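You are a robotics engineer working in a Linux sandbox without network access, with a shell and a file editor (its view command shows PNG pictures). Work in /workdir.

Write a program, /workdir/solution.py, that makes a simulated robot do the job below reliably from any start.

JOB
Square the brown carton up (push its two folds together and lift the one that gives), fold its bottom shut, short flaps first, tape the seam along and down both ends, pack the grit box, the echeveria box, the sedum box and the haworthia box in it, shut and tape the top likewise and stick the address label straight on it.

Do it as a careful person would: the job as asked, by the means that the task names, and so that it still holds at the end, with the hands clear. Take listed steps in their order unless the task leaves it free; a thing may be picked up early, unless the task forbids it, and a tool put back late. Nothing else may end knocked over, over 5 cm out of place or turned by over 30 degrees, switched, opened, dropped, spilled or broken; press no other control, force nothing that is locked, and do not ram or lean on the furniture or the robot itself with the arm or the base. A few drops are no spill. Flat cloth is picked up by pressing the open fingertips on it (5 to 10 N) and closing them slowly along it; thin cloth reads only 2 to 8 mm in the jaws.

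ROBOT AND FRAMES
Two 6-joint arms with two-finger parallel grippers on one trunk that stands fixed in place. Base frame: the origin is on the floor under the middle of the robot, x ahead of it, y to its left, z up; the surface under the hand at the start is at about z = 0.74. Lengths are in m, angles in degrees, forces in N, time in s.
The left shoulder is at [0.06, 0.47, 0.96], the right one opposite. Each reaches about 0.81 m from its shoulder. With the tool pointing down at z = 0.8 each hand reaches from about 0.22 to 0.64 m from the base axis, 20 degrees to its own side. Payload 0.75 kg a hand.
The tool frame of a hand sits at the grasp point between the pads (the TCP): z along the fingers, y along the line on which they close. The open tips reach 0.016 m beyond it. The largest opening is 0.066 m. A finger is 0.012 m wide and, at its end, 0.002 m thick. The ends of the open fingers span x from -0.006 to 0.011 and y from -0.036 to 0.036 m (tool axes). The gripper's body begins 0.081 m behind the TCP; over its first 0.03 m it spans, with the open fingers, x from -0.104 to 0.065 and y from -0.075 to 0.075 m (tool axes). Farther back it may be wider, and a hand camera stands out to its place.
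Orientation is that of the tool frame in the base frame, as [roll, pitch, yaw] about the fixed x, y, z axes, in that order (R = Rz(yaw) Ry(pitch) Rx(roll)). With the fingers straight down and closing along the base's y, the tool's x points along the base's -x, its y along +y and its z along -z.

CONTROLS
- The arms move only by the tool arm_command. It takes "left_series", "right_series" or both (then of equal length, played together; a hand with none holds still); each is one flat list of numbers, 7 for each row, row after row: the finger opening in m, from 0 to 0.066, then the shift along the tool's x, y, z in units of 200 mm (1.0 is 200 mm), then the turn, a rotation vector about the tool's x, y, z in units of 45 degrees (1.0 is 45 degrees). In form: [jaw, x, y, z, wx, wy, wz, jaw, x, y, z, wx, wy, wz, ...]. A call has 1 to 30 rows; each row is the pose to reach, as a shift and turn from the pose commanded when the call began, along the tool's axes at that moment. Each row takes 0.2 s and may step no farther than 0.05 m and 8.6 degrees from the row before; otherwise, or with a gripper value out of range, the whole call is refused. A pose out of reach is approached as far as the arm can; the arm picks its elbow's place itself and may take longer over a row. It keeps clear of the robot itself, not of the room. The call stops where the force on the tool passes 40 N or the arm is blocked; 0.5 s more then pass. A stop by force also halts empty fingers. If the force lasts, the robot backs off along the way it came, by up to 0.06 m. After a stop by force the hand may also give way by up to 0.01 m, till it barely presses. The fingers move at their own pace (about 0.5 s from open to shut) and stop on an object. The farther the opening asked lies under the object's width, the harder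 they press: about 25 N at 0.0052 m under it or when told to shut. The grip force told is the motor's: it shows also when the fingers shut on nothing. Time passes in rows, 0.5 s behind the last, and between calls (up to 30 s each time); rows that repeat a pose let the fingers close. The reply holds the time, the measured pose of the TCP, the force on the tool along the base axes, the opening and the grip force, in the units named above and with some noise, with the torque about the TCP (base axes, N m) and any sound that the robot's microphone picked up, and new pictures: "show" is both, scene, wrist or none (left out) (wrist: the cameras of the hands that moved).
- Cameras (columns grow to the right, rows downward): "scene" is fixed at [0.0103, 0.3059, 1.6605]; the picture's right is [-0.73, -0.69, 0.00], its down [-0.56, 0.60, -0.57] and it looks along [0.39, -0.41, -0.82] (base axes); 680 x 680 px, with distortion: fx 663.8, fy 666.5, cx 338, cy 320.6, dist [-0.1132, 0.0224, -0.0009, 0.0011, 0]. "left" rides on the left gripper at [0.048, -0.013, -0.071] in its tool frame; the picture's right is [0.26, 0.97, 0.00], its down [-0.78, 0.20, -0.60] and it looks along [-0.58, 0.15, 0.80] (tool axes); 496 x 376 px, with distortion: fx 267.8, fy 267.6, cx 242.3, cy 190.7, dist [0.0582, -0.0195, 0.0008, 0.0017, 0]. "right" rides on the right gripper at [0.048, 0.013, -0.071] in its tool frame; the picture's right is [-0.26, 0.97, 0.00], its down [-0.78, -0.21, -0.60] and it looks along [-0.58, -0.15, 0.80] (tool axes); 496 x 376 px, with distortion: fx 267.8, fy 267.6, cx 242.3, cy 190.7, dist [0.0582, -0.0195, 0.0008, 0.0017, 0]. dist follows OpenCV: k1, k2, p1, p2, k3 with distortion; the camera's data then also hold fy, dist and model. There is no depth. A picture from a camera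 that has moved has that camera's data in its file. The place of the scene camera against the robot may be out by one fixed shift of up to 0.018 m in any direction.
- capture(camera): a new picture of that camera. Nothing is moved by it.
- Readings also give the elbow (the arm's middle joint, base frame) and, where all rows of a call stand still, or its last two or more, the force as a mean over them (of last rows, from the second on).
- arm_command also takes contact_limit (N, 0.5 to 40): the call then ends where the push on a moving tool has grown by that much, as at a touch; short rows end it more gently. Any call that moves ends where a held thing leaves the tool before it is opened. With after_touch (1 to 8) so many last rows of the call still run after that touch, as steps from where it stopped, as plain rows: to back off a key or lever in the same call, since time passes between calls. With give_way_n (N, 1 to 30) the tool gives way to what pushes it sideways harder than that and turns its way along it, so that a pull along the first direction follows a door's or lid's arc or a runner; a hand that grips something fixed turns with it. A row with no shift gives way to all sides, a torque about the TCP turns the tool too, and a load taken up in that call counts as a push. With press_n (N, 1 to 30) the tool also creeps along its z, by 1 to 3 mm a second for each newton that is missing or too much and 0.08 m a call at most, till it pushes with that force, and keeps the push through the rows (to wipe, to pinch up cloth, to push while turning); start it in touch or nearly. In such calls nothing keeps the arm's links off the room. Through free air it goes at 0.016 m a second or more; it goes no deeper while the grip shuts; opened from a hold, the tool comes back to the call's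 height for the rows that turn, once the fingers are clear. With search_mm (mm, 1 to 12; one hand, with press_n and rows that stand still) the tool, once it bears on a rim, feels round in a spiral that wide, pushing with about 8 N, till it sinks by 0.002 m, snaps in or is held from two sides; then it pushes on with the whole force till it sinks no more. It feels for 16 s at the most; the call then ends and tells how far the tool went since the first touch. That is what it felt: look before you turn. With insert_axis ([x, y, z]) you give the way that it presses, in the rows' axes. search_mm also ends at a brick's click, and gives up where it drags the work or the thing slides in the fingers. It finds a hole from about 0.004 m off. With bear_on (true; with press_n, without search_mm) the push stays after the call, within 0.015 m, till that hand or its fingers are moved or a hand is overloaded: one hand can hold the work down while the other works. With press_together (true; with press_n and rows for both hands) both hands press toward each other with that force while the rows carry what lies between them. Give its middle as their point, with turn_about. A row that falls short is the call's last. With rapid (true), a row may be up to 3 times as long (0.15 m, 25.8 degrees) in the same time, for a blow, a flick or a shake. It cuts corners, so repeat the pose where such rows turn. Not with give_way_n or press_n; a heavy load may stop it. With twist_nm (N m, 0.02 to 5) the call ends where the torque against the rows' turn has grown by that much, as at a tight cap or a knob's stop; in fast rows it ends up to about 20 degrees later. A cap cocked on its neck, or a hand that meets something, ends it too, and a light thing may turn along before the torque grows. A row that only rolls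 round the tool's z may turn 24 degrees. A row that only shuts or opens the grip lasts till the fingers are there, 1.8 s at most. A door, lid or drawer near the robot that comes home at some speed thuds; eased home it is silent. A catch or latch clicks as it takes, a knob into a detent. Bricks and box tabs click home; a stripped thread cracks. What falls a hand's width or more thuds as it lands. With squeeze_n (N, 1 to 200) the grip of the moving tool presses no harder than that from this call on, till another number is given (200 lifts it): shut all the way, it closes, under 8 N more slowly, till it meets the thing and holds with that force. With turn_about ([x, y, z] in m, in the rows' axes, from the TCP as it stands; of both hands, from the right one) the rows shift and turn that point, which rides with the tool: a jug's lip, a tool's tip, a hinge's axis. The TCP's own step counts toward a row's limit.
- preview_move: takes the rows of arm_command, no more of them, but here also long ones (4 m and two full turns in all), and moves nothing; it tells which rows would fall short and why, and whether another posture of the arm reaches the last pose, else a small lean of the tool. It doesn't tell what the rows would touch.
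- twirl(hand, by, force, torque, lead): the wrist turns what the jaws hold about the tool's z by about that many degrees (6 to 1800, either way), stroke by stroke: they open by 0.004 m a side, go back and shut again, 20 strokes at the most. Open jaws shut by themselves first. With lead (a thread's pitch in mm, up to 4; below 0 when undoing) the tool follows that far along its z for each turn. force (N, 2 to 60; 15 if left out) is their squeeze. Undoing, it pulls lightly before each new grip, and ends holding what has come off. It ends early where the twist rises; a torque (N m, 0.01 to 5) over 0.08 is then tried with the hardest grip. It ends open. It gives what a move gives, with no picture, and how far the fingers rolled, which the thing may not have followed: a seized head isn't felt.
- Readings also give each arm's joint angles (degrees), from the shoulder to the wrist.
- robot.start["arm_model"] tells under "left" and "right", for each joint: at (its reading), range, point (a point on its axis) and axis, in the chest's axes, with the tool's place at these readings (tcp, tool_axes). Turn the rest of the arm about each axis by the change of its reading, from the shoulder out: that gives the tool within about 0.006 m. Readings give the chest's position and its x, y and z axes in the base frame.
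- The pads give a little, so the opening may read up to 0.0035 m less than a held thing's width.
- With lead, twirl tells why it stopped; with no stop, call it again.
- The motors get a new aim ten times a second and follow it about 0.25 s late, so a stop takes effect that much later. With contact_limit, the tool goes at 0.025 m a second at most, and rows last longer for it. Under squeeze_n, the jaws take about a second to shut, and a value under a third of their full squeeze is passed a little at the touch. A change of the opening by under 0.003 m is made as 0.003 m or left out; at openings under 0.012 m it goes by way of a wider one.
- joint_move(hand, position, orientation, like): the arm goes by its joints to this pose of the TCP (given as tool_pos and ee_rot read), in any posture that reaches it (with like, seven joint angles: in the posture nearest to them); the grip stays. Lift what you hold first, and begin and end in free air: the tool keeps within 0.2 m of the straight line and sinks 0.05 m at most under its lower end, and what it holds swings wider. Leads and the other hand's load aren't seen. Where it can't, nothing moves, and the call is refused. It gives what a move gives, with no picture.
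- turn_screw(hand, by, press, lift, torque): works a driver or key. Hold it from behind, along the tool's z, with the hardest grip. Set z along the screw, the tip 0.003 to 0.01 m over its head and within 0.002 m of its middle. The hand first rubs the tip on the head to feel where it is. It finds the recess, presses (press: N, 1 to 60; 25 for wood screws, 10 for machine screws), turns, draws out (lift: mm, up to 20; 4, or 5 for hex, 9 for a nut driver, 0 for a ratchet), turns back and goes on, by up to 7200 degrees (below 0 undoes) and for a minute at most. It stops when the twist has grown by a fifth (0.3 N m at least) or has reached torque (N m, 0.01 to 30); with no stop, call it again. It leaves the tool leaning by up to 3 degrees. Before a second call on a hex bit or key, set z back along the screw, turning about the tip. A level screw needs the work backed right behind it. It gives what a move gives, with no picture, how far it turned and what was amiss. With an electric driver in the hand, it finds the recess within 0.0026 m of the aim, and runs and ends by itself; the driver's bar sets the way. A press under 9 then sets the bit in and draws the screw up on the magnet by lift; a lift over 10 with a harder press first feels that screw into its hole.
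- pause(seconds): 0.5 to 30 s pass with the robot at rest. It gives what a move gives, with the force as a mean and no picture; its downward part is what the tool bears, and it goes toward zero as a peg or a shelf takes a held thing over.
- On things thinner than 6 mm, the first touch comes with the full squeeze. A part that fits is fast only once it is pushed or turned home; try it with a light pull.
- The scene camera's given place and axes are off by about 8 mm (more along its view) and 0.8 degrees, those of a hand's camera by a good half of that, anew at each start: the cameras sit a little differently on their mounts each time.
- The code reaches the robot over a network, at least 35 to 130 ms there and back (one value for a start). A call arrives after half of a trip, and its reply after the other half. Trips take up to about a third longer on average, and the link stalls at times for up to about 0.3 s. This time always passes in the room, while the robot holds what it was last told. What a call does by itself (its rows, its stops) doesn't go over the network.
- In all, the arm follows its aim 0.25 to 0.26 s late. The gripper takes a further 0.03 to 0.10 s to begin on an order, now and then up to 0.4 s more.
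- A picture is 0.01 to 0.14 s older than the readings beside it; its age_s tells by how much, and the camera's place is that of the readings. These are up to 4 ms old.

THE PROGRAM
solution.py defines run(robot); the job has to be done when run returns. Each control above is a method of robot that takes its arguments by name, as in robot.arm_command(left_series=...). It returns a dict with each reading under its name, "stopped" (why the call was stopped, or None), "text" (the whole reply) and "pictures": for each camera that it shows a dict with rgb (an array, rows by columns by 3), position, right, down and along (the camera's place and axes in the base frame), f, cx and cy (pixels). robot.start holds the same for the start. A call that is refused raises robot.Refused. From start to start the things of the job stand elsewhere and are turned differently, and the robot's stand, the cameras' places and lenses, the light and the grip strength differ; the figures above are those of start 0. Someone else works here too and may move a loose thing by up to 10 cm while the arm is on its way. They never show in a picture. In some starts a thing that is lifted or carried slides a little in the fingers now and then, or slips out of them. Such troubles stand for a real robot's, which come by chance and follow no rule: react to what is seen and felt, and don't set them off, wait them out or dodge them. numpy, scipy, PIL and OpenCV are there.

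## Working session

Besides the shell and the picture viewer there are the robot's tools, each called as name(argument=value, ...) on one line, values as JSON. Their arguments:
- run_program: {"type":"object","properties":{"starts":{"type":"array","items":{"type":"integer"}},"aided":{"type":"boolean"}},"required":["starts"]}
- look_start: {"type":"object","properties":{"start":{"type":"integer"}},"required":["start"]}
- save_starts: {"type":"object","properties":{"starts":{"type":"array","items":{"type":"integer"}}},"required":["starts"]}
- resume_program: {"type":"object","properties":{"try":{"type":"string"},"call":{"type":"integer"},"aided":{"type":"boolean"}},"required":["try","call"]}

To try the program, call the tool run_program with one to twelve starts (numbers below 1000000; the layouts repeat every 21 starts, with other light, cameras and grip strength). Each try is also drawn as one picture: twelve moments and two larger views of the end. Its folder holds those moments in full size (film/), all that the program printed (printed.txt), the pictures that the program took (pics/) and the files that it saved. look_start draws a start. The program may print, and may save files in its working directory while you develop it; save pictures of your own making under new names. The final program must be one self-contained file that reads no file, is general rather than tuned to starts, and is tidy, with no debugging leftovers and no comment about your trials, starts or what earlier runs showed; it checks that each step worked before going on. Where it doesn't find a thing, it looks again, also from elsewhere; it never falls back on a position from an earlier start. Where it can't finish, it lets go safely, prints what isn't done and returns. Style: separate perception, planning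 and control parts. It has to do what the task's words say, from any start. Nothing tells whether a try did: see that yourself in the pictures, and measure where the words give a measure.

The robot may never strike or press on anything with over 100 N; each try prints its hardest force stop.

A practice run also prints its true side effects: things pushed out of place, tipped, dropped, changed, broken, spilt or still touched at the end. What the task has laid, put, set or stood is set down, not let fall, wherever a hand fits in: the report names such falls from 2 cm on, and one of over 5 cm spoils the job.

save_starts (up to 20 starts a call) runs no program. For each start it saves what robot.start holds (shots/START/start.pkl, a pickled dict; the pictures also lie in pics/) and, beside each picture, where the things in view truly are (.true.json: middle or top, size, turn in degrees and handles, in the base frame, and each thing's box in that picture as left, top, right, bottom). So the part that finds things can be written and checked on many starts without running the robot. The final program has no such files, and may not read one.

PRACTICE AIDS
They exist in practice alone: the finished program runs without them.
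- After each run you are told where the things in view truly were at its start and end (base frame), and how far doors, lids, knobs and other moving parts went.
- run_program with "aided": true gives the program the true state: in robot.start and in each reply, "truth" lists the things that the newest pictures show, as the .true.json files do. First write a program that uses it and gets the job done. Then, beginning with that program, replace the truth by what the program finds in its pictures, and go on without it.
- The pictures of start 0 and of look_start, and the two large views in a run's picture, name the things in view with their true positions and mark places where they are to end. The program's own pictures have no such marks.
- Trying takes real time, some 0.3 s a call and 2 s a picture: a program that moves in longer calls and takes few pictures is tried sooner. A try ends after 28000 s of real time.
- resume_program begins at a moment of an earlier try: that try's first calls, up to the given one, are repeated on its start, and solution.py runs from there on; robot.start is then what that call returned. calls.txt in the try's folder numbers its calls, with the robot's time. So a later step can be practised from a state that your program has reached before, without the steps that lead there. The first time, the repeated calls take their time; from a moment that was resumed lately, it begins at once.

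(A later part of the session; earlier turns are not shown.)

```bash
cd /workdir; cat src/4_control.py src/2b_things.py
```

```text
# ----------------------------------------------------------------------------
# Control
# ----------------------------------------------------------------------------

STIFFNESS = np.radians(vec(80, 215, 215, 55, 105, 26))
FRICTION_LAG = vec(0.2, 0.52, 0.35, 0.12, 0.11, 0.2)
SAG = vec(0, 0.17, 0.13, 0.7, 0.45, 0.9)
ROW_TIME = 0.2


def joint_torques(hand, q, force, point):
    axes, points = joint_axes(hand, q)
    return (axes * np.cross(point - points, force)).sum(1)


def gravity_torques(hand, q):
    _, R, elbow, wrist = forward(hand, q)
    links = ((7.8, 0.3 * SHOULDER[hand] + 0.7 * elbow, 2), (7.2, 0.4 * elbow + 0.6 * wrist, 4),
             (7.8, wrist + R @ vec(-0.012, 0, 0.085), 6))
    return sum(joint_torques(hand, q, -weight * UP, centre) * (np.arange(6) < joints)
               for weight, centre, joints in links)


@dataclass
class Load:
    """What a hand holds, in the tool's axes."""
    weight: float = 0.0
    centre: np.ndarray = field(default_factory=lambda: np.zeros(3))
    point: np.ndarray = field(default_factory=lambda: vec(0, 0, TIP))      # where it pushes
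    outline: np.ndarray = field(default_factory=lambda: np.zeros((0, 3)))


@dataclass
class ArmState:
    goal: Goal          # where the tool truly is to be
    q: np.ndarray       # the true joint angles for that
    sent: Goal          # the pose that the robot was last told
    drift: np.ndarray   # which way each joint last moved, from -1 to 1


class Arms:
    """Moves the arms to true poses, making up for offsets, sag, friction and softness."""

    def __init__(self, robot, calibration):
        self.robot, self.calibration = robot, calibration
        self.reading = dict(robot.start)
        self.load = {hand: Load() for hand in HANDS}
        self.settled = True
        self.heard = ""
        self.trail = []         # the goals that each hand has had since it was last in free air
        self.state = {}
        for hand in HANDS:
            self.state[hand] = ArmState(None, None, self.read_pose(hand, OPEN), np.zeros(6))
            self.rest_here(hand)

    def call(self, name, **arguments):
        reply = getattr(self.robot, name)(**arguments)
        self.reading.update(reply)
        self.heard += reply.get("heard") or ""
        self.settled = name in ("pause", "capture")
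        return reply

    def read_joints(self, hand):
        return np.delete(np.array(self.reading[hand + "_joint angles"], float), 2)

    def read_pose(self, hand, jaw=None):
        R = Rotation.from_euler("xyz", self.reading[hand + "_ee_rot"], degrees=True).as_matrix()
        return Goal(np.array(self.reading[hand + "_tool_pos"], float), R, jaw)

    def joints(self, hand):
        return self.read_joints(hand) + self.calibration.offsets(hand)

    def pose(self, hand):
        """Where the tool truly is."""
        return Goal(*forward(hand, self.joints(hand))[:2], self.state[hand].sent.jaw)

    def goal(self, hand):
        return self.state[hand].goal

    def opening(self, hand):
        return self.reading[hand + "_grip_width"]

    def force(self, hand):
        return np.array(self.reading[hand + "_force"], float)

    def rest_here(self, hand):
        self.state[hand].goal, self.state[hand].q = self.pose(hand), self.joints(hand)

    def view(self, name):
        """A new picture, placed by the calibration and with the arms marked in it."""
        if not self.settled:
            self.pause(0.5)
        picture = self.call("capture", camera=name)["pictures"][name]
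        view = View(name, picture, None if name == "scene" else self.read_joints(name))
        self.calibration.place(view)
        hide_robot(view, {h: self.joints(h) for h in HANDS}, {h: self.opening(h) for h in HANDS})
        return view

    def pause(self, seconds):
        self.call("pause", seconds=seconds)

    def order(self, hand, q, goal, drift):
        """The joint angles to ask for, so that the joints come to q."""
        tcp, R = forward(hand, q)[:2]
        load = self.load[hand]
        torque = (joint_torques(hand, q, goal.push, tcp + R @ load.point)
                  + joint_axes(hand, q)[0] @ goal.twist
                  + joint_torques(hand, q, load.weight * UP, tcp + R @ load.centre))
        return (q - self.calibration.offsets(hand) - SAG * gravity_torques(hand, q)
                + FRICTION_LAG * drift + torque / STIFFNESS)

    def swing(self, hand, q):
        """Go to these joint angles through free air; False if the arm has not come to them."""
        state = self.state[hand]
        drift = np.clip(state.drift + (q - state.q) / FRICTION_LAG, -1, 1)
        goal = Goal(*forward(hand, q)[:2], state.sent.jaw)
        asked = self.order(hand, q, goal, drift)
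        p, R = forward(hand, asked)[:2]
        try:
            reply = self.call("joint_move", hand=hand, position=p.tolist(),
                              orientation=Rotation.from_matrix(R).as_euler("xyz", True).tolist(),
                              like=np.insert(asked, 2, 0).tolist())
        except self.robot.Refused:
            return False
        self.state[hand] = ArmState(goal, q, Goal(p, R, goal.jaw), drift)
        if reply["stopped"]:
            self.halted(hand)
            raise Failure(f"the {hand} arm was stopped on its way")
        if np.abs(self.joints(hand) - q).max() > 8:
            self.rest_here(hand)
            return False
        return True

    def halted(self, hand):
        self.state[hand].sent = self.read_pose(hand, self.state[hand].sent.jaw)
        self.rest_here(hand)

    def spheres(self, hand, q=None):
        return body_spheres(hand, self.state[hand].q if q is None else q, self.opening(hand),
                            self.load[hand].outline)

    def travel(self, hand, q, blocks):
        """Go to these joint angles, round the blocks and the other arm."""
        room = Room(blocks, self.spheres(OTHER[hand]))
        for stride in (0.6, 0.4, 0.25, 0.15):
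            start = self.state[hand].q
            legs = find_way(start, q, lambda q: room.gap(*self.spheres(hand, q)))
            if legs is None:
                break
            if all(self.swing(hand, stop) for a, b in zip([start] + legs, legs)
                   for stop in stops_between(a, b, stride)):
                self.end_trail(hand)
                return
        raise Failure(f"the {hand} arm finds no free way")

    def glide(self, hand, goal, blocks):
        """Go smoothly to a goal, round the blocks and the other arm, with the wrist bent one way."""
        room, start = Room(blocks, self.spheres(OTHER[hand])), self.state[hand].q
        end = inverse(hand, goal.p, goal.R, start[4] < 0)

        def gap(q):
            bend = q[4] * np.sign(start[4])
            return min(room.gap(*self.spheres(hand, q)), bend / 500)

        legs = None if end is None else find_way(start, end, gap, 0.035)
        if legs is None:
            raise Failure(f"the {hand} arm finds no free way")
        self.move(**{hand: joint_way(hand, [start] + legs, goal.jaw)})
        self.end_trail(hand)

    def end_trail(self, hand):
        self.trail = [{h: goal for h, goal in row.items() if h != hand}
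                      for row in self.trail if set(row) != {hand}]

    def leave_by(self, hand, shift):
        """Have the hand back out by this shift, and not the way it came."""
        self.end_trail(hand)
        self.trail.append({hand: self.goal(hand).shifted(shift)})

    def retrace(self):
        """Lead the hands back the way they came, as far as they can follow it.
        A stop leaves their last orders unknown, so there they are given a pose outright."""
        trail = self.trail[::-1]
        for hands, rows in itertools.groupby(trail, key=tuple):
            ways = zip(*(row.values() for row in rows))
            with suppress(Failure):
                self.move(**dict(zip(hands, map(list, ways))), speed=0.1)
        self.trail = []
        for hand in set().union(*trail):
            self.swing(hand, self.state[hand].q)

    def move(self, speed=0.15, spin=35, hold=1, options=None, **ways):
        """Lead the hands through their goals, together."""
        ways = {hand: way if isinstance(way, list) else [way] for hand, way in ways.items()}
        goals = {hand: [self.goal(hand)] for hand in ways}
        for k in range(max(map(len, ways.values()))):
            legs = {hand: (goals[hand][-1], way[min(k, len(way) - 1)])
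                    for hand, way in ways.items()}
            count = max(steps_between(a, b, speed * ROW_TIME, spin * ROW_TIME)
                        for a, b in legs.values())
            for hand, (a, b) in legs.items():
                goals[hand] += between(a, b if b.jaw is not None else replace(b, jaw=a.jaw), count)
        states = {hand: self.states_for(hand, way[1:] + way[-1:] * hold)
                  for hand, way in goals.items()}
        rows = self.rows_for(states)
        size = math.ceil(len(rows) / math.ceil(len(rows) / 30))
        for k in range(0, len(rows), size):
            self.play(rows[k:k + size], options or {})

    def states_for(self, hand, goals):
        states = [self.state[hand]]
        for goal in goals:
            last = states[-1]
            q = inverse_near(hand, goal.p, goal.R, last.q)
            if joint_margin(q) < -4:
                raise Failure(f"the {hand} arm cannot reach {np.round(goal.p, 3)}")
            drift = np.clip(last.drift + (q - last.q) / FRICTION_LAG, -1, 1)
            asked = np.clip(self.order(hand, q, goal, drift), JOINT_LOW + 1, JOINT_HIGH - 1)
            states.append(ArmState(goal, q, Goal(*forward(hand, asked)[:2], goal.jaw), drift))
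        return states

    @staticmethod
    def rows_for(states):
        """One state of each moving arm a row; steps that are too long are divided."""
        rows = []
        for k in range(1, len(next(iter(states.values())))):
            count = max(steps_between(s[k - 1].sent, s[k].sent, 0.047, 8.2)
                        for s in states.values())
            parts = {hand: between(s[k - 1].sent, s[k].sent, count) for hand, s in states.items()}
            rows += [{hand: replace(states[hand][k], sent=parts[hand][i]) for hand in states}
                     for i in range(count)]
        return rows

    def play(self, rows, options):
        arguments = dict(options)
        for hand in rows[0]:
            start = self.state[hand].sent
            arguments[hand + "_series"] = [
                float(value) for sent in (row[hand].sent for row in rows)
                for value in (sent.jaw, *((sent.p - start.p) @ start.R / 0.2),
                              *(turn_of(start.R.T @ sent.R) / 45))]
        try:
            reply = self.call("arm_command", **arguments)
        except self.robot.Refused as refusal:
            raise Failure(f"a move was refused: {refusal}") from refusal
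        stop = reply["stopped"] or next((key for key in reply if "out of reach" in key), None)
        goals = [{hand: state.goal for hand, state in row.items()} for row in [self.state] + rows]
        goals[0] = {hand: goals[0][hand] for hand in rows[0]}
        self.state.update(rows[-1])
        if stop:
            misses = [sum(norm(goal.p - self.pose(hand).p) for hand, goal in row.items()) for row in goals]
            self.trail += goals[:1 + np.argmin(misses)]
            for hand in rows[0]:
                self.halted(hand)
                if "left the tool" in stop and hand + " hand" in stop:
                    self.load[hand] = Load()
                    self.leave_by(hand, 0.03 * UP - 0.04 * self.goal(hand).R[:, 2])
            raise Failure(f"a move was stopped: {stop}")
        self.trail += goals[:-1]

    def perform(self, legs):
        for leg in legs:
            self.move(**leg)

    def give(self, hand, direction):
        """How far the fingertips yield for each newton along a direction."""
        state = self.state[hand]
        levers = joint_torques(hand, state.q, direction, state.goal.tip)
        return math.radians(levers @ (levers / STIFFNESS))

    def lag(self, hand):
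        """How far the point that pushes is behind its goal."""
        goal, pose = self.goal(hand), self.pose(hand)
        return goal.p - pose.p + (goal.R - pose.R) @ self.load[hand].point

    def lead(self, most, speed=0.05, **ways):
        """Go from goal to goal, pushing harder or less hard, by up to `most`, as the lag shows."""
        extra = dict.fromkeys(ways, 0.0)
        for goals in zip(*ways.values()):
            pushing = {hand: unit(goal.push) for hand, goal in zip(ways, goals) if goal.push.any()}
            self.move(speed, hold=0, **{
                hand: replace(goal, push=goal.push + extra[hand] * pushing.get(hand, 0))
                for hand, goal in zip(ways, goals)})
            for hand, along in pushing.items():
                more = 0.7 * (self.lag(hand) @ along) / self.give(hand, along)
                extra[hand] = np.clip(extra[hand] + np.clip(more, -2, 3), -3, most)

    def lower(self, hand, goal):
        """Sink to the goal in short steps, but not on past a touch."""
        for step in between(self.goal(hand), goal, 4):
            if self.force(hand)[2] < 12:
                self.move(**{hand: step}, speed=0.02)

    def grip(self, hand, jaw, squeeze=200, rows=3):
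        self.move(**{hand: replace(self.goal(hand), jaw=jaw)}, hold=rows,
                  options={"squeeze_n": squeeze})
        return self.opening(hand)
# ----------------------------------------------------------------------------
# Perception: the things of the job
# ----------------------------------------------------------------------------

LENGTH, WIDTH, HEIGHT, FLAP, CARD = 0.22, 0.15, 0.096, 0.075, 0.0035
BOX_SIZES = {"grit": vec(0.075, 0.045, 0.032), "echeveria": vec(0.085, 0.05, 0.04),
             "sedum": vec(0.085, 0.05, 0.04), "haworthia": vec(0.085, 0.05, 0.04)}
BOX_COLOURS = {"grit": "white", "echeveria": "green", "sedum": "yellow", "haworthia": "pink"}
FLAT = vec(LENGTH + WIDTH, HEIGHT + 2 * FLAP, 0.009)
FEEDER, LABEL = vec(0.12, 0.118, 0.075), vec(0.07, 0.1, 0)
GUN, ROLLER, GUN_GRIP = vec(0.307, 0.125, 0.058), vec(0.1415, -0.0505, 0), vec(-0.046, -0.017, -0.002)
RING = np.array([(cos(a), sin(a), 0) for a in range(0, 360, 12)])
GUN_ROLL = np.vstack([vec(0.037, 0.0092, z) + 0.054 * RING for z in (-0.023, 0.024)])
GUN_TAPE = [np.vstack([ROLLER + z * UP + 0.0125 * RING for z in (-0.023, 0.024)]),
            np.array([(x, y, z) for x, y in ((0.131, -0.056), (0.085, 0.0335)) for z in (-0.023, 0.024)])]
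GUN_HUB = vec(0.037, 0.0092, 0.024) + 0.0362 * RING
GUN_HANDLE = np.vstack([Block(vec(-0.0853, -0.017, -0.0014), np.eye(3),
                              vec(0.1265, 0.013, 0.03) + 0.006 * axis).corners()
                        for axis in np.eye(3)])
BACKDROP = [Block(vec(0.89, -0.18, 0.86), ry(28), vec(0.2, 0.52, 0.38)),
            Block(vec(1.05, 0, TABLE + 0.6), np.eye(3), vec(0.2, 2, 1.2))]
RIGHT, FAR, LEFT, NEAR = range(4)


def standing_at(pose, size):
    """The block that stands on the table at a pose of x, y and yaw."""
    return Block(vec(pose[0], pose[1], TABLE + size[2] / 2), rz(pose[2]), size)


def pose_of(block):
    return vec(block.centre[0], block.centre[1], block.yaw)


def on_its_side(box):
    return standing_at(pose_of(box), box.size[[0, 2, 1]])


def is_near(a, b, shift, turn):
    return norm(a[:2] - b[:2]) < shift and abs(wrap(a[2] - b[2])) < turn


def feeder_of(label):
    return standing_at((*label.at(0, 0.0335, 0)[:2], label.yaw), FEEDER)


def gun_blocks(gun):
    """The gun's handle, nose and roll."""
    parts = [((-0.085, -0.017), 0, (0.137, 0.022)), ((0.09, -0.035), 0, (0.13, 0.055))]
    parts += [((0.037, 0.009), turn, (0.106, 0.03)) for turn in range(0, 180, 30)]
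    return [Block(gun.at(*at, 0), gun.R @ rz(turn), vec(*size, GUN[2])) for at, turn, size in parts]


@dataclass(frozen=True)
class Carton:
    """The opened carton: "lying" with a mouth toward the robot, "bottom up" or "upright"."""
    stance: str
    pose: np.ndarray                    # x, y and yaw of its middle
    skew: float = 0.0                   # how far its end walls are from square
    flaps: tuple = (0, 0, 0, 0)         # how far each flap round the mouth leans in

    @property
    def depth(self):
        return HEIGHT + (0.001 if self.stance == "upright" else FLAP)

    @property
    def is_shut(self):
        """A long flap lies flat by itself only under tape, whose sheen may hide the other one."""
        return max(self.flaps[FAR], self.flaps[NEAR]) > 75

    @cached_property
    def rim(self):
        """The middle of the mouth, with x along the long walls and z out of the mouth."""
        x, y, yaw = self.pose
        if self.stance != "lying":
            return Block(vec(x, y, TABLE + self.depth), rz(yaw), np.zeros(3))
        R = rz(yaw) @ rx(90)
        middle = vec(x, y, TABLE + 0.003 + WIDTH / 2 * cos(self.skew))
        return Block(middle + R[:, 2] * HEIGHT / 2, R, np.zeros(3))

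    def with_flaps(self, angles):
        return replace(self, flaps=tuple(angles.get(side, self.flaps[side]) for side in range(4)))

    def plates(self):
        """The walls, the flaps round the mouth, and the floor if there is one."""
        walls, flaps = [], []
        if self.stance == "upright":
            walls.append(standing_at(self.pose, vec(LENGTH, WIDTH, 2 * CARD)))
        for side, lean in enumerate(self.flaps):
            short = side in (RIGHT, LEFT)
            axes = self.rim.R @ rz(90 * side + self.skew * short)
            out = self.rim.R @ rz(90 * side + self.skew * (not short))[:, 0]
            hinge = self.rim.centre + out * (LENGTH if short else WIDTH) / 2
            span = WIDTH if short else LENGTH
            walls.append(Block(hinge - axes[:, 2] * self.depth / 2, axes,
                               vec(CARD, span + CARD, self.depth)))
            axes = axes @ ry(-lean)
            flaps.append(Block(hinge + axes[:, 2] * FLAP / 2, axes, vec(CARD, span - CARD, FLAP)))
        return walls + flaps
```

```bash
cd /workdir; cat src/3a_body.py; cat dev/harness.py
```

```text
# ----------------------------------------------------------------------------
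# Planning: the robot's shape, clearances and postures
# ----------------------------------------------------------------------------

def finger_points(jaw, side, depths=(0, 0.015, 0.035, 0.055, 0.075, 0.095)):
    """Points on the edges of one wedge-shaped finger, in the tool's axes."""
    return np.array([(0.0025 + sx * (0.006 + 0.305 * min(d, 0.075)),
                      side * (jaw / 2 + across), TIP - d)
                     for d in depths for sx in (-1, 1)
                     for across in (0.07 * d, 0.002 + 0.384 * min(d, 0.08))])


RAIL = grid_points((-0.035, 0.015), np.linspace(-0.072, 0.072, 7), (-0.081, -0.115))
HOUSING = np.array([(x, y, z) for x, z in ((-0.064, -0.113), (-0.083, -0.104), (-0.102, -0.095),
                                           (-0.118, -0.122), (-0.08, -0.145))
                    for y in (-0.022, 0, 0.022)])
LENS = grid_points((0.04, 0.066), (-0.024, 0.024), (-0.078, -0.1))


PLATFORM = Block(vec(-0.12, 0, 0.8), np.eye(3), vec(0.6, 1.24, 0.066))
SHOULDER_LIFT = vec(0, 1, 0, 0, 0, 0)
SWEEP = np.radians(vec(0.55, 0.55, 0.45, 0.18, 0.22, 0.08))


@lru_cache
def gripper_points(jaw):
    return np.vstack([finger_points(jaw, -1), finger_points(jaw, 1), RAIL, HOUSING, LENS])


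def body_spheres(hand, q, jaw, cargo=np.zeros((0, 3))):
    """Centres and radii of spheres that outline an arm, its gripper and what that holds."""
    tcp, R, elbow, wrist = forward(hand, q)
    hard = np.vstack([gripper_points(round(jaw, 3)), cargo])
    links = np.vstack([np.linspace(tcp - 0.135 * R[:, 2], wrist, 3),
                       np.linspace(wrist, elbow, 8)[1:],
                       np.linspace(elbow, SHOULDER[hand], 6)[1:-1]])
    return (np.vstack([tcp + hard @ R.T, links]),
            np.r_[np.zeros(len(hard)), np.full(len(links), 0.04)])


class Room:
    """What one arm has to keep clear of: blocks, the table and the spheres of the other arm."""

    def __init__(self, blocks, spheres=None):
        blocks = [PLATFORM, *blocks]
        self.centres = np.array([block.centre for block in blocks])[:, None]
        self.axes = np.array([block.R for block in blocks])
        self.halves = np.array([block.size for block in blocks])[:, None] / 2
        self.spheres = spheres

    def gap(self, points, radii, table=True):
        d = np.abs((points - self.centres) @ self.axes) - self.halves
        gaps = (np.linalg.norm(np.maximum(d, 0), axis=-1) + np.minimum(d.max(-1), 0)).min(0)
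        if table:
            gaps = np.minimum(gaps, points[:, 2] - TABLE)
        if self.spheres is not None:
            gaps = np.minimum(gaps, (cdist(points, self.spheres[0]) - self.spheres[1]).min(1) - 0.015)
        return float((gaps - radii).min())


def follow(hand, goals, first):
    """Joint angles along the goals, from those of the first; None if the arm cannot follow."""
    path = [first]
    for goal in goals[1:]:
        if path[-1] is None:
            return None
        path.append(inverse_near(hand, goal.p, goal.R, path[-1]))
    return None if path[-1] is None else np.array(path)


def ease(path):
    """How comfortable a joint path is: degrees left to the limits and to the straight wrist."""
    if path is None:
        return -math.inf
    return min(min(joint_margin(q) for q in path) - 5, np.abs(path[:, 4]).min() - 6)


def best_posture(hand, goals):
    """The first joint angles of the easier way to follow the goals, and its ease."""
    paths = [follow(hand, densified(goals), inverse(hand, goals[0].p, goals[0].R, flipped))
             for flipped in (False, True)]
    path = max(paths, key=lambda path: min(ease(path), 20))
    return (None if path is None else path[0]), ease(path)


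def merit(hand, way, room, spaced=False):
    """How well the arm follows the goals clear of the room: 1 at best, under 0 if it cannot.
    Goals that are `spaced` closely enough are checked without those between them."""
    best = -math.inf
    for flipped in (False, True):
        first = inverse(hand, way[0].p, way[0].R, flipped)
        if best < 1 and joint_margin(first) > 5:
            path = follow(hand, way if spaced else densified(way), first)
            if ease(path) > max(0, 10 * best):
                gap = min(room.gap(*body_spheres(hand, q, way[0].jaw)) for q in path)
                best = max(best, min(1, ease(path) / 10, (gap - 0.003) / 0.012))
    return best


def steps_between(a, b, shift, turn):
    return max(1, math.ceil(norm(b.p - a.p) / shift - 1e-6),
               math.ceil(norm(turn_of(a.R.T @ b.R)) / turn - 1e-6))


def between(a, b, count):
    """`count` evenly spaced goals from just after a up to b."""
    turn = turn_of(a.R.T @ b.R)
    return [Goal(a.p + (b.p - a.p) * t, a.R @ turned(turn * t), b.jaw,
                 a.push + (b.push - a.push) * t, a.twist + (b.twist - a.twist) * t)
            for t in np.arange(1, count + 1) / count]


def densified(goals, shift=0.03, turn=10):
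    out = [goals[0]]
    for a, b in zip(goals, goals[1:]):
        out += between(a, b, steps_between(a, b, shift, turn))
    return out


def joint_way(hand, postures, jaw):
    """Goals along straight lines between joint postures."""
    path = postures[:1]
    for a, b in zip(postures, postures[1:]):
        path += list(np.linspace(a, b, 2 + int(np.abs((b - a) * SWEEP).sum() / 0.045))[1:])
    return [Goal(*forward(hand, q)[:2], jaw) for q in path]


def find_way(start, end, gap, margin=0.025):
    """Joint angles that lead from start to end in straight legs, with `gap(q)` over the margin
    but for the ends; None if none are found. Two random trees grow toward each other."""
    ends = [(q, gap(q) - 0.002) for q in (start, end)]
    rng = np.random.default_rng(0)

    def is_free(a, b):
        for q in np.linspace(a, b, 2 + int(np.abs((b - a) * SWEEP).sum() / 0.02))[:0:-1]:
            if gap(q) < min(margin, *(g + 0.1 * np.abs((q - e) * SWEEP).sum() for e, g in ends)):
                return False
        return True

    def grow(tree, target):
        nodes = np.array([branch[-1] for branch in tree])
        branch = tree[int(np.abs((nodes - target) * SWEEP).sum(1).argmin())]
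        for q in np.linspace(branch[-1], target,
                             2 + int(np.abs((target - branch[-1]) * SWEEP).sum() / 0.12))[1:]:
            if not is_free(branch[-1], q):
                return branch, False
            branch = branch + [q]
            tree.append(branch)
        return branch, True

    if is_free(start, end):
        return [end]
    for first, last in sorted(itertools.product((0, 8, 16, 24), repeat=2), key=sum)[1:]:
        way = [start, start - first * SHOULDER_LIFT, end - last * SHOULDER_LIFT, end]
        if all(map(is_free, way, way[1:])):
            return [b for a, b in zip(way, way[1:]) if (a != b).any()]
    trees = [[[start]], [[end]]]
    for attempt in range(400):
        k = attempt % 2
        target = (start + (end - start) * rng.random() - 15 * SHOULDER_LIFT
                  + rng.normal(size=6) * vec(15, 20, 20, 20, 20, 20) * (1 + attempt / 150))
        mine, _ = grow(trees[k], np.clip(target, JOINT_LOW + 6, JOINT_HIGH - 6))
        other, met = grow(trees[1 - k], mine[-1])
        if met:
            way, legs = (mine + other[-2::-1])[::1 - 2 * k], []
            while len(way) > 1:
                way = way[next((i for i in range(len(way) - 1, 1, -1)
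                                if abs(way[i][4]) > 5 and is_free(way[0], way[i])), 1):]
                legs.append(way[0])
            return legs
    return None


def stops_between(start, end, stride):
    """Joint angles that divide a leg, clear of the straight wrist if that can be done."""
    least = 1 + int(np.abs((end - start) * SWEEP).sum() / stride)
    return max((np.linspace(start, end, 1 + count)[1:] for count in range(least, least + 3)),
               key=lambda stops: min(8, np.abs(stops[:, 4]).min()))


def hide_robot(view, q, jaw):
    """Mark the pixels of a view that the arms cover."""
    covered = np.zeros(view.free.shape, np.uint8)

    def cover(points):
        local = (points - view.p) @ view.R.T
        shown = local[:, 2] > np.maximum(0.004, 0.62 * np.hypot(local[:, 0], local[:, 1]))
        if shown.sum() > 2:
            cv2.fillConvexPoly(covered, cv2.convexHull(view.project(points[shown]).astype(int)), 1)

    ball = unit(grid_points((-1, 0.01, 1), (-1, 0.01, 1), (-1, 0.01, 1)))
    for hand in HANDS:
        tcp, R, elbow, wrist = forward(hand, q[hand])
        parts = []
        for side in (-1, 1):
            edges = finger_points(jaw[hand], side, np.linspace(0, 0.095, 20)).reshape(-1, 4, 3)
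            parts.append(np.linspace(edges[:, :, None], edges[:, None], 8).reshape(-1, 3))
        if hand != view.name:
            parts += [RAIL, HOUSING, LENS]
            for a, b, radius in ((tcp - 0.125 * R[:, 2], wrist, 0.045), (wrist, elbow, 0.045),
                                 (elbow, SHOULDER[hand], 0.055)):
                cover((np.linspace(a, b, 6)[:, None] + radius * ball).reshape(-1, 3))
        for part in parts:
            cover(tcp + part @ R.T)
    view.free &= cv2.dilate(covered, np.ones((7, 7) if view.name == "scene" else (15, 15))) == 0
import pickle as _pk, types as _ty, time as _time, sys as _sys, traceback as _tb
np.set_printoptions(precision=4, suppress=True, linewidth=170)
_G = globals()
class _P(_pk.Pickler):
    def persistent_id(s, o):
        if o is DEV.robot: return 'robot'
        if isinstance(o, type) and _G.get(o.__name__) is o and o.__module__ == Goal.__module__: return 'cls:' + o.__name__
class _U(_pk.Unpickler):
    def persistent_load(s, k): return DEV.robot if k == 'robot' else _G[k[4:]]
DEV = _ty.SimpleNamespace(robot=None, n=0, truth={}, root=None, mem={}, views=[], stage='', dry=False, watch=True, depth=0, file=None)
def log(*a):
    if DEV.dry: return
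    if DEV.file is None: DEV.file = open('log.txt', 'w', buffering=1)
    DEV.file.write(' '.join(map(str, (DEV.n,) + a)) + '\n')
def dev_save():
    if DEV.dry: return
    with open('st.pkl', 'ab') as f:
        import io; b = io.BytesIO(); _P(b).dump((DEV.root, DEV.truth, DEV.mem)); _pk.dump((DEV.n, b.getvalue()), f)
def dev_load(robot, run, n):
    import glob, io
    DEV.robot = robot; DEV.n = n
    with open('/workdir/runs/%sst.pkl' % run if run.endswith('/') else glob.glob('/workdir/runs/%s*/st.pkl' % run)[0], 'rb') as f:
        while True:
            k, b = _pk.load(f)
            if k == n: break
    DEV.root, DEV.truth, DEV.mem = _U(io.BytesIO(b)).load()
    c = DEV.root.arms.calibration
    if not hasattr(c, 'casts'): c.casts = dict(left=vec(-0.1, 0.12), right=vec(0, 0.05), scene=vec(-0.02, 0.08))
    a = DEV.root.arms
    if not hasattr(a, 'trail'): a.trail, a.heard = [], ''; DEV.root.__class__ = Job
    return DEV.root
def dev_new(robot):
    DEV.robot = robot; dev_note(robot.start); j = DEV.root = JOB(robot)
    for k in ('pictures', 'truth'): j.arms.reading.pop(k, None)
    return j
def dev_note(r):
    for t in r.get('truth') or []:
        k = t['name'].replace('brown carton ', ''); old = DEV.truth.get(k)
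        if old and 'centre' in t and 'now' not in t and 'centre' in old and norm(vec(*t['centre']) - old['centre']) > 0.012 and DEV.root is not None:
            d = min(norm(DEV.root.arms.pose(h).p - old['centre']) for h in HANDS)
            if k != 'red tape gun' or 'gun' in DEV.root.things: log('   MOVED', k, old['centre'], old.get('yaw'), '->', t['centre'], t.get('yaw'), 'tilt', t.get('tilt'), 'since', old['n'], 'hand %.2f' % d)
        DEV.truth[k] = dict(t, n=DEV.n)
_call, _view, _move, _lead = Arms.call, Arms.view, Arms.move, Arms.lead
def _dev_call(self, name, **kw):
    if DEV.root is not None: dev_save()
    try: r = _call(self, name, **kw)
    except Exception as e: log('   REFUSED', name, str(e)[:200]); raise
    DEV.n += 1; dev_note(r); self.reading.pop('pictures', None); self.reading.pop('truth', None); DEV.last = r
    odd = {k: x for k, x in r.items() if k not in ('text', 'truth', 'pictures', 'time', 'taken') and x is not None and not k.startswith(('left_', 'right_', 'chest', 'left joints', 'right joints', 'stops so', 'stopped in'))}
    if odd: log('   ODD', name, str(odd)[:200])
    return r
def _dev_view(self, name, tag='', quick=False):
    settled = self.settled
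    if quick: self.settled = True
    v = _view(self, name); picture = DEV.last['pictures'][name]
    if quick: self.settled = settled
    DEV.views.append(dict(n=DEV.n, stage=DEV.stage, tag=tag or _sys._getframe(1).f_code.co_name.replace('view_from', _sys._getframe(2).f_code.co_name), quick=quick, name=name, told=v.told, K=v.K, dist=picture['dist'], read={h: self.read_joints(h) for h in HANDS}, jaw={h: self.opening(h) for h in HANDS}, truth=dict(DEV.truth), sum=int(np.asarray(picture['rgb']).astype(np.int64).sum())))
    return v
def tube():
    t = DEV.truth; L, R_ = vec(*t['left wall']['centre']), vec(*t['right wall']['centre'])
    X = unit(R_ - L); Z = -vec(*t['left wall']['axis']); Z = unit(Z - X * (Z @ X))
    return (L + R_) / 2, np.column_stack([X, np.cross(Z, X), Z])
def flaps(which=''):
    return ' '.join('%s=%d%s' % (''.join(w[0] for w in k.split()), round(t['now']), '' if DEV.n - t.get('n', 0) < 4 else '?') for k, t in sorted(DEV.truth.items()) if 'now' in t and (which in k or k == 'left wall'))
def mm(v): return '[%s]' % ' '.join('%d' % round(1000 * x) for x in v)
def true_text():
    try: c, K = tube()
    except KeyError: return ''
    j = DEV.root; top = j.carton is not None and j.carton.stance == 'upright'
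    return '| %s %.0f Z%s %s' % (mm(c), heading(K[:, 0]), '[%.1f %.1f %.1f]' % tuple(K[:, 2]), flaps('top' if top else 'bottom'))
def true_gun(a):
    g = DEV.truth['red tape gun']; P = a.pose('right'); c, h = ((vec(*x) - P.p) @ P.R for x in (g['centre'], g['handles'][0]))
    u = unit(c - h); z = unit(np.cross(u, vec(0, -1, 0))); T = np.column_stack([u, np.cross(z, u), z]) @ rz(-10.3)
    return Block(c, T, GUN), DEV.n - g['n'] < 2
def tell(a, tag, hands):
    if DEV.dry: return
    if DEV.watch: a.view('scene', tag, True)
    log(tag, *['%s e%s F%s w%.0f' % (h[0].upper(), mm(a.pose(h).p - a.goal(h).p), mm(a.force(h) / 1000), 1000 * a.opening(h)) for h in hands], true_roller(a) if tag.startswith('roll') else true_text())
def _wrap(f):
    def g(self, *a, **k):
        fr = _sys._getframe(1); small = fr.f_code.co_name == 'grip' and fr.f_back.f_code.co_name == 'reach'
        while fr.f_code.co_name in ('grip', 'shift', 'perform'): fr = fr.f_back
        DEV.depth += 1
        try: return f(self, *a, **k)
        finally:
            DEV.depth -= 1
            if not DEV.depth and not small: tell(self, fr.f_code.co_name, [h for h in HANDS if h in k])
    return g
Arms.call, Arms.view, Arms.move, Arms.lead = _dev_call, _dev_view, _wrap(_move), _wrap(_lead)
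def _spy(name, text):
    f = _G[name]
    def g(*a, **k):
        t = _time.time(); r = f(*a, **k)
        if not DEV.dry: log('  ', name, text(r, *a), '%.1fs' % (_time.time() - t))
        return r
    _G[name] = g
def _pose(p): return '%s %.1f' % (mm(p[:2]), p[2])
_spy('find_carton', lambda r, *a: '%s skew %.0f flaps %s sure %.2f %s' % (_pose(r[0].pose), r[0].skew, np.round(r[0].flaps), r[1], true_text()))
def _gun_text(r, *a):
    s = 'roller %s was %s sure %.2f' % (mm(r[0].at(*ROLLER)), mm(a[2].at(*ROLLER)), r[1])
    if 'red tape gun' in DEV.truth: b, fresh = true_gun(DEV.root.arms); s += ' true %s %s' % (mm(b.at(*ROLLER)), fresh)
    return s
_spy('find_held_gun', _gun_text)
_spy('best_transfer', lambda r, *a: r and '%s %s to %s' % (r[0], r[1], _pose(pose_of(r[2]))))
_spy('squaring_place', lambda r, *a: r and '%s -> %s' % (_pose(pose_of(lower_wall(a[0]))), _pose(pose_of(lower_wall(r)))))
TRUE = dict({k: k + ' box' for k in BOX_SIZES}, gun='red tape gun', label='address label')
_search = Scene.search
def _dev_search(self, name, views, poses):
    b, s = _search(self, name, views, poses); t = DEV.truth.get(TRUE.get(name))
    e = 'err %s %.0f' % (mm(b.centre[:2] - t['centre'][:2]), wrap(b.yaw - t['yaw'], 180)) if t else ''
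    log('   see', name, _sys._getframe(1).f_code.co_name, _sys._getframe(2).f_code.co_name, len(views), _pose(pose_of(b)), 'sure %.2f' % s, e)
    return b, s
Scene.search = _dev_search
def stage(j, name, *args):
    DEV.stage = name; log('==', name, 't=%.0f' % j.arms.reading['time']); return getattr(j, name)(*args)
def run(robot):
    t = _time.time()
    try: trial(robot)
    except Exception as e:
        if DEV.dry: raise
        log(_tb.format_exc()); print('FAILED in', DEV.stage, repr(e)[:150])
    finally:
        if DEV.root is not None:
            dev_save(); print('end at call', DEV.n, 'real %.0f s' % (_time.time() - t))
            if not DEV.dry: _pk.dump((DEV.root.arms.calibration.x, DEV.views), open('views.pkl', 'wb'))
JOB = Job
_spy('tape_share', lambda r, *a: '%s end %s views %d' % (r, a[2:3], len(a[0])))
_spy('box_share', lambda r, *a: '%s %.2f' % (a[1], r))
_spy('find_label', lambda r, *a: '%s sure %.2f true %s' % (_pose(pose_of(r[0])), r[1], [DEV.truth.get('address label', {}).get(k) for k in ('centre', 'yaw')]))
def print(*a):
    import builtins
    if _sys.exc_info()[0] not in (None, Failure):
        if DEV.dry: raise
        log(_tb.format_exc())
    log('!!', *a); builtins.print(DEV.n, *a)
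def flow(j, first=0, last=99):
    for k, (what, step) in list(enumerate(j.steps()))[first:last]:
        DEV.stage = what; DEV.mem['step'] = k; log('==', k, what, 't=%.0f' % j.arms.reading['time'])
        if not j.attempt(what, step, getattr(DEV, 'tries', 4)): print('GAVE UP at step', k); return
    print('ALL DONE')
def dev_resume(robot, *runs):
    """find the saved state that matches robot.start among these runs (prefixes)"""
    import glob, io
    DEV.robot = robot
    if DEV.dry: return dev_load(robot, *DRY)
    best = None
    for f in [f for r in runs for f in glob.glob('/workdir/runs/%s*/calls.txt' % r)]:
        for line in open(f):
            w = line.split()
            if len(w) > 2 and w[0].isdigit() and abs(float(w[1]) - robot.start['time']) < 2.5:
                try: j = dev_load(robot, f.split('/')[-2] + '/', int(w[0]))
                except (EOFError, IndexError): continue
                d = sum(np.abs(np.array(j.arms.reading[h + '_joint angles']) - robot.start[h + '_joint angles']).max() for h in HANDS) + abs(j.arms.reading['time'] - robot.start['time'])
                if best is None or d <= best[0]: best = d, f.split('/')[-2] + '/', int(w[0])
    j = dev_load(robot, *best[1:]); log('resumed', best); return j
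def true_roller(a):
    b, fresh = true_gun(a); P = a.pose('right'); c, K = tube(); rim = DEV.root.rim
    X = K[:, 0] * np.sign(K[:, 0] @ rim.R[:, 0]); R = rz(heading(X)); top = vec(c[0], c[1], rim.centre[2])
    return 'roller true %s%s est %s tool %s' % (mm((P.p + P.R @ b.at(*ROLLER) - top) @ R), '' if fresh else '?', mm((P.p + P.R @ DEV.root.held_gun.at(*ROLLER) - rim.centre) @ rim.R), mm(b.at(*ROLLER)))
```

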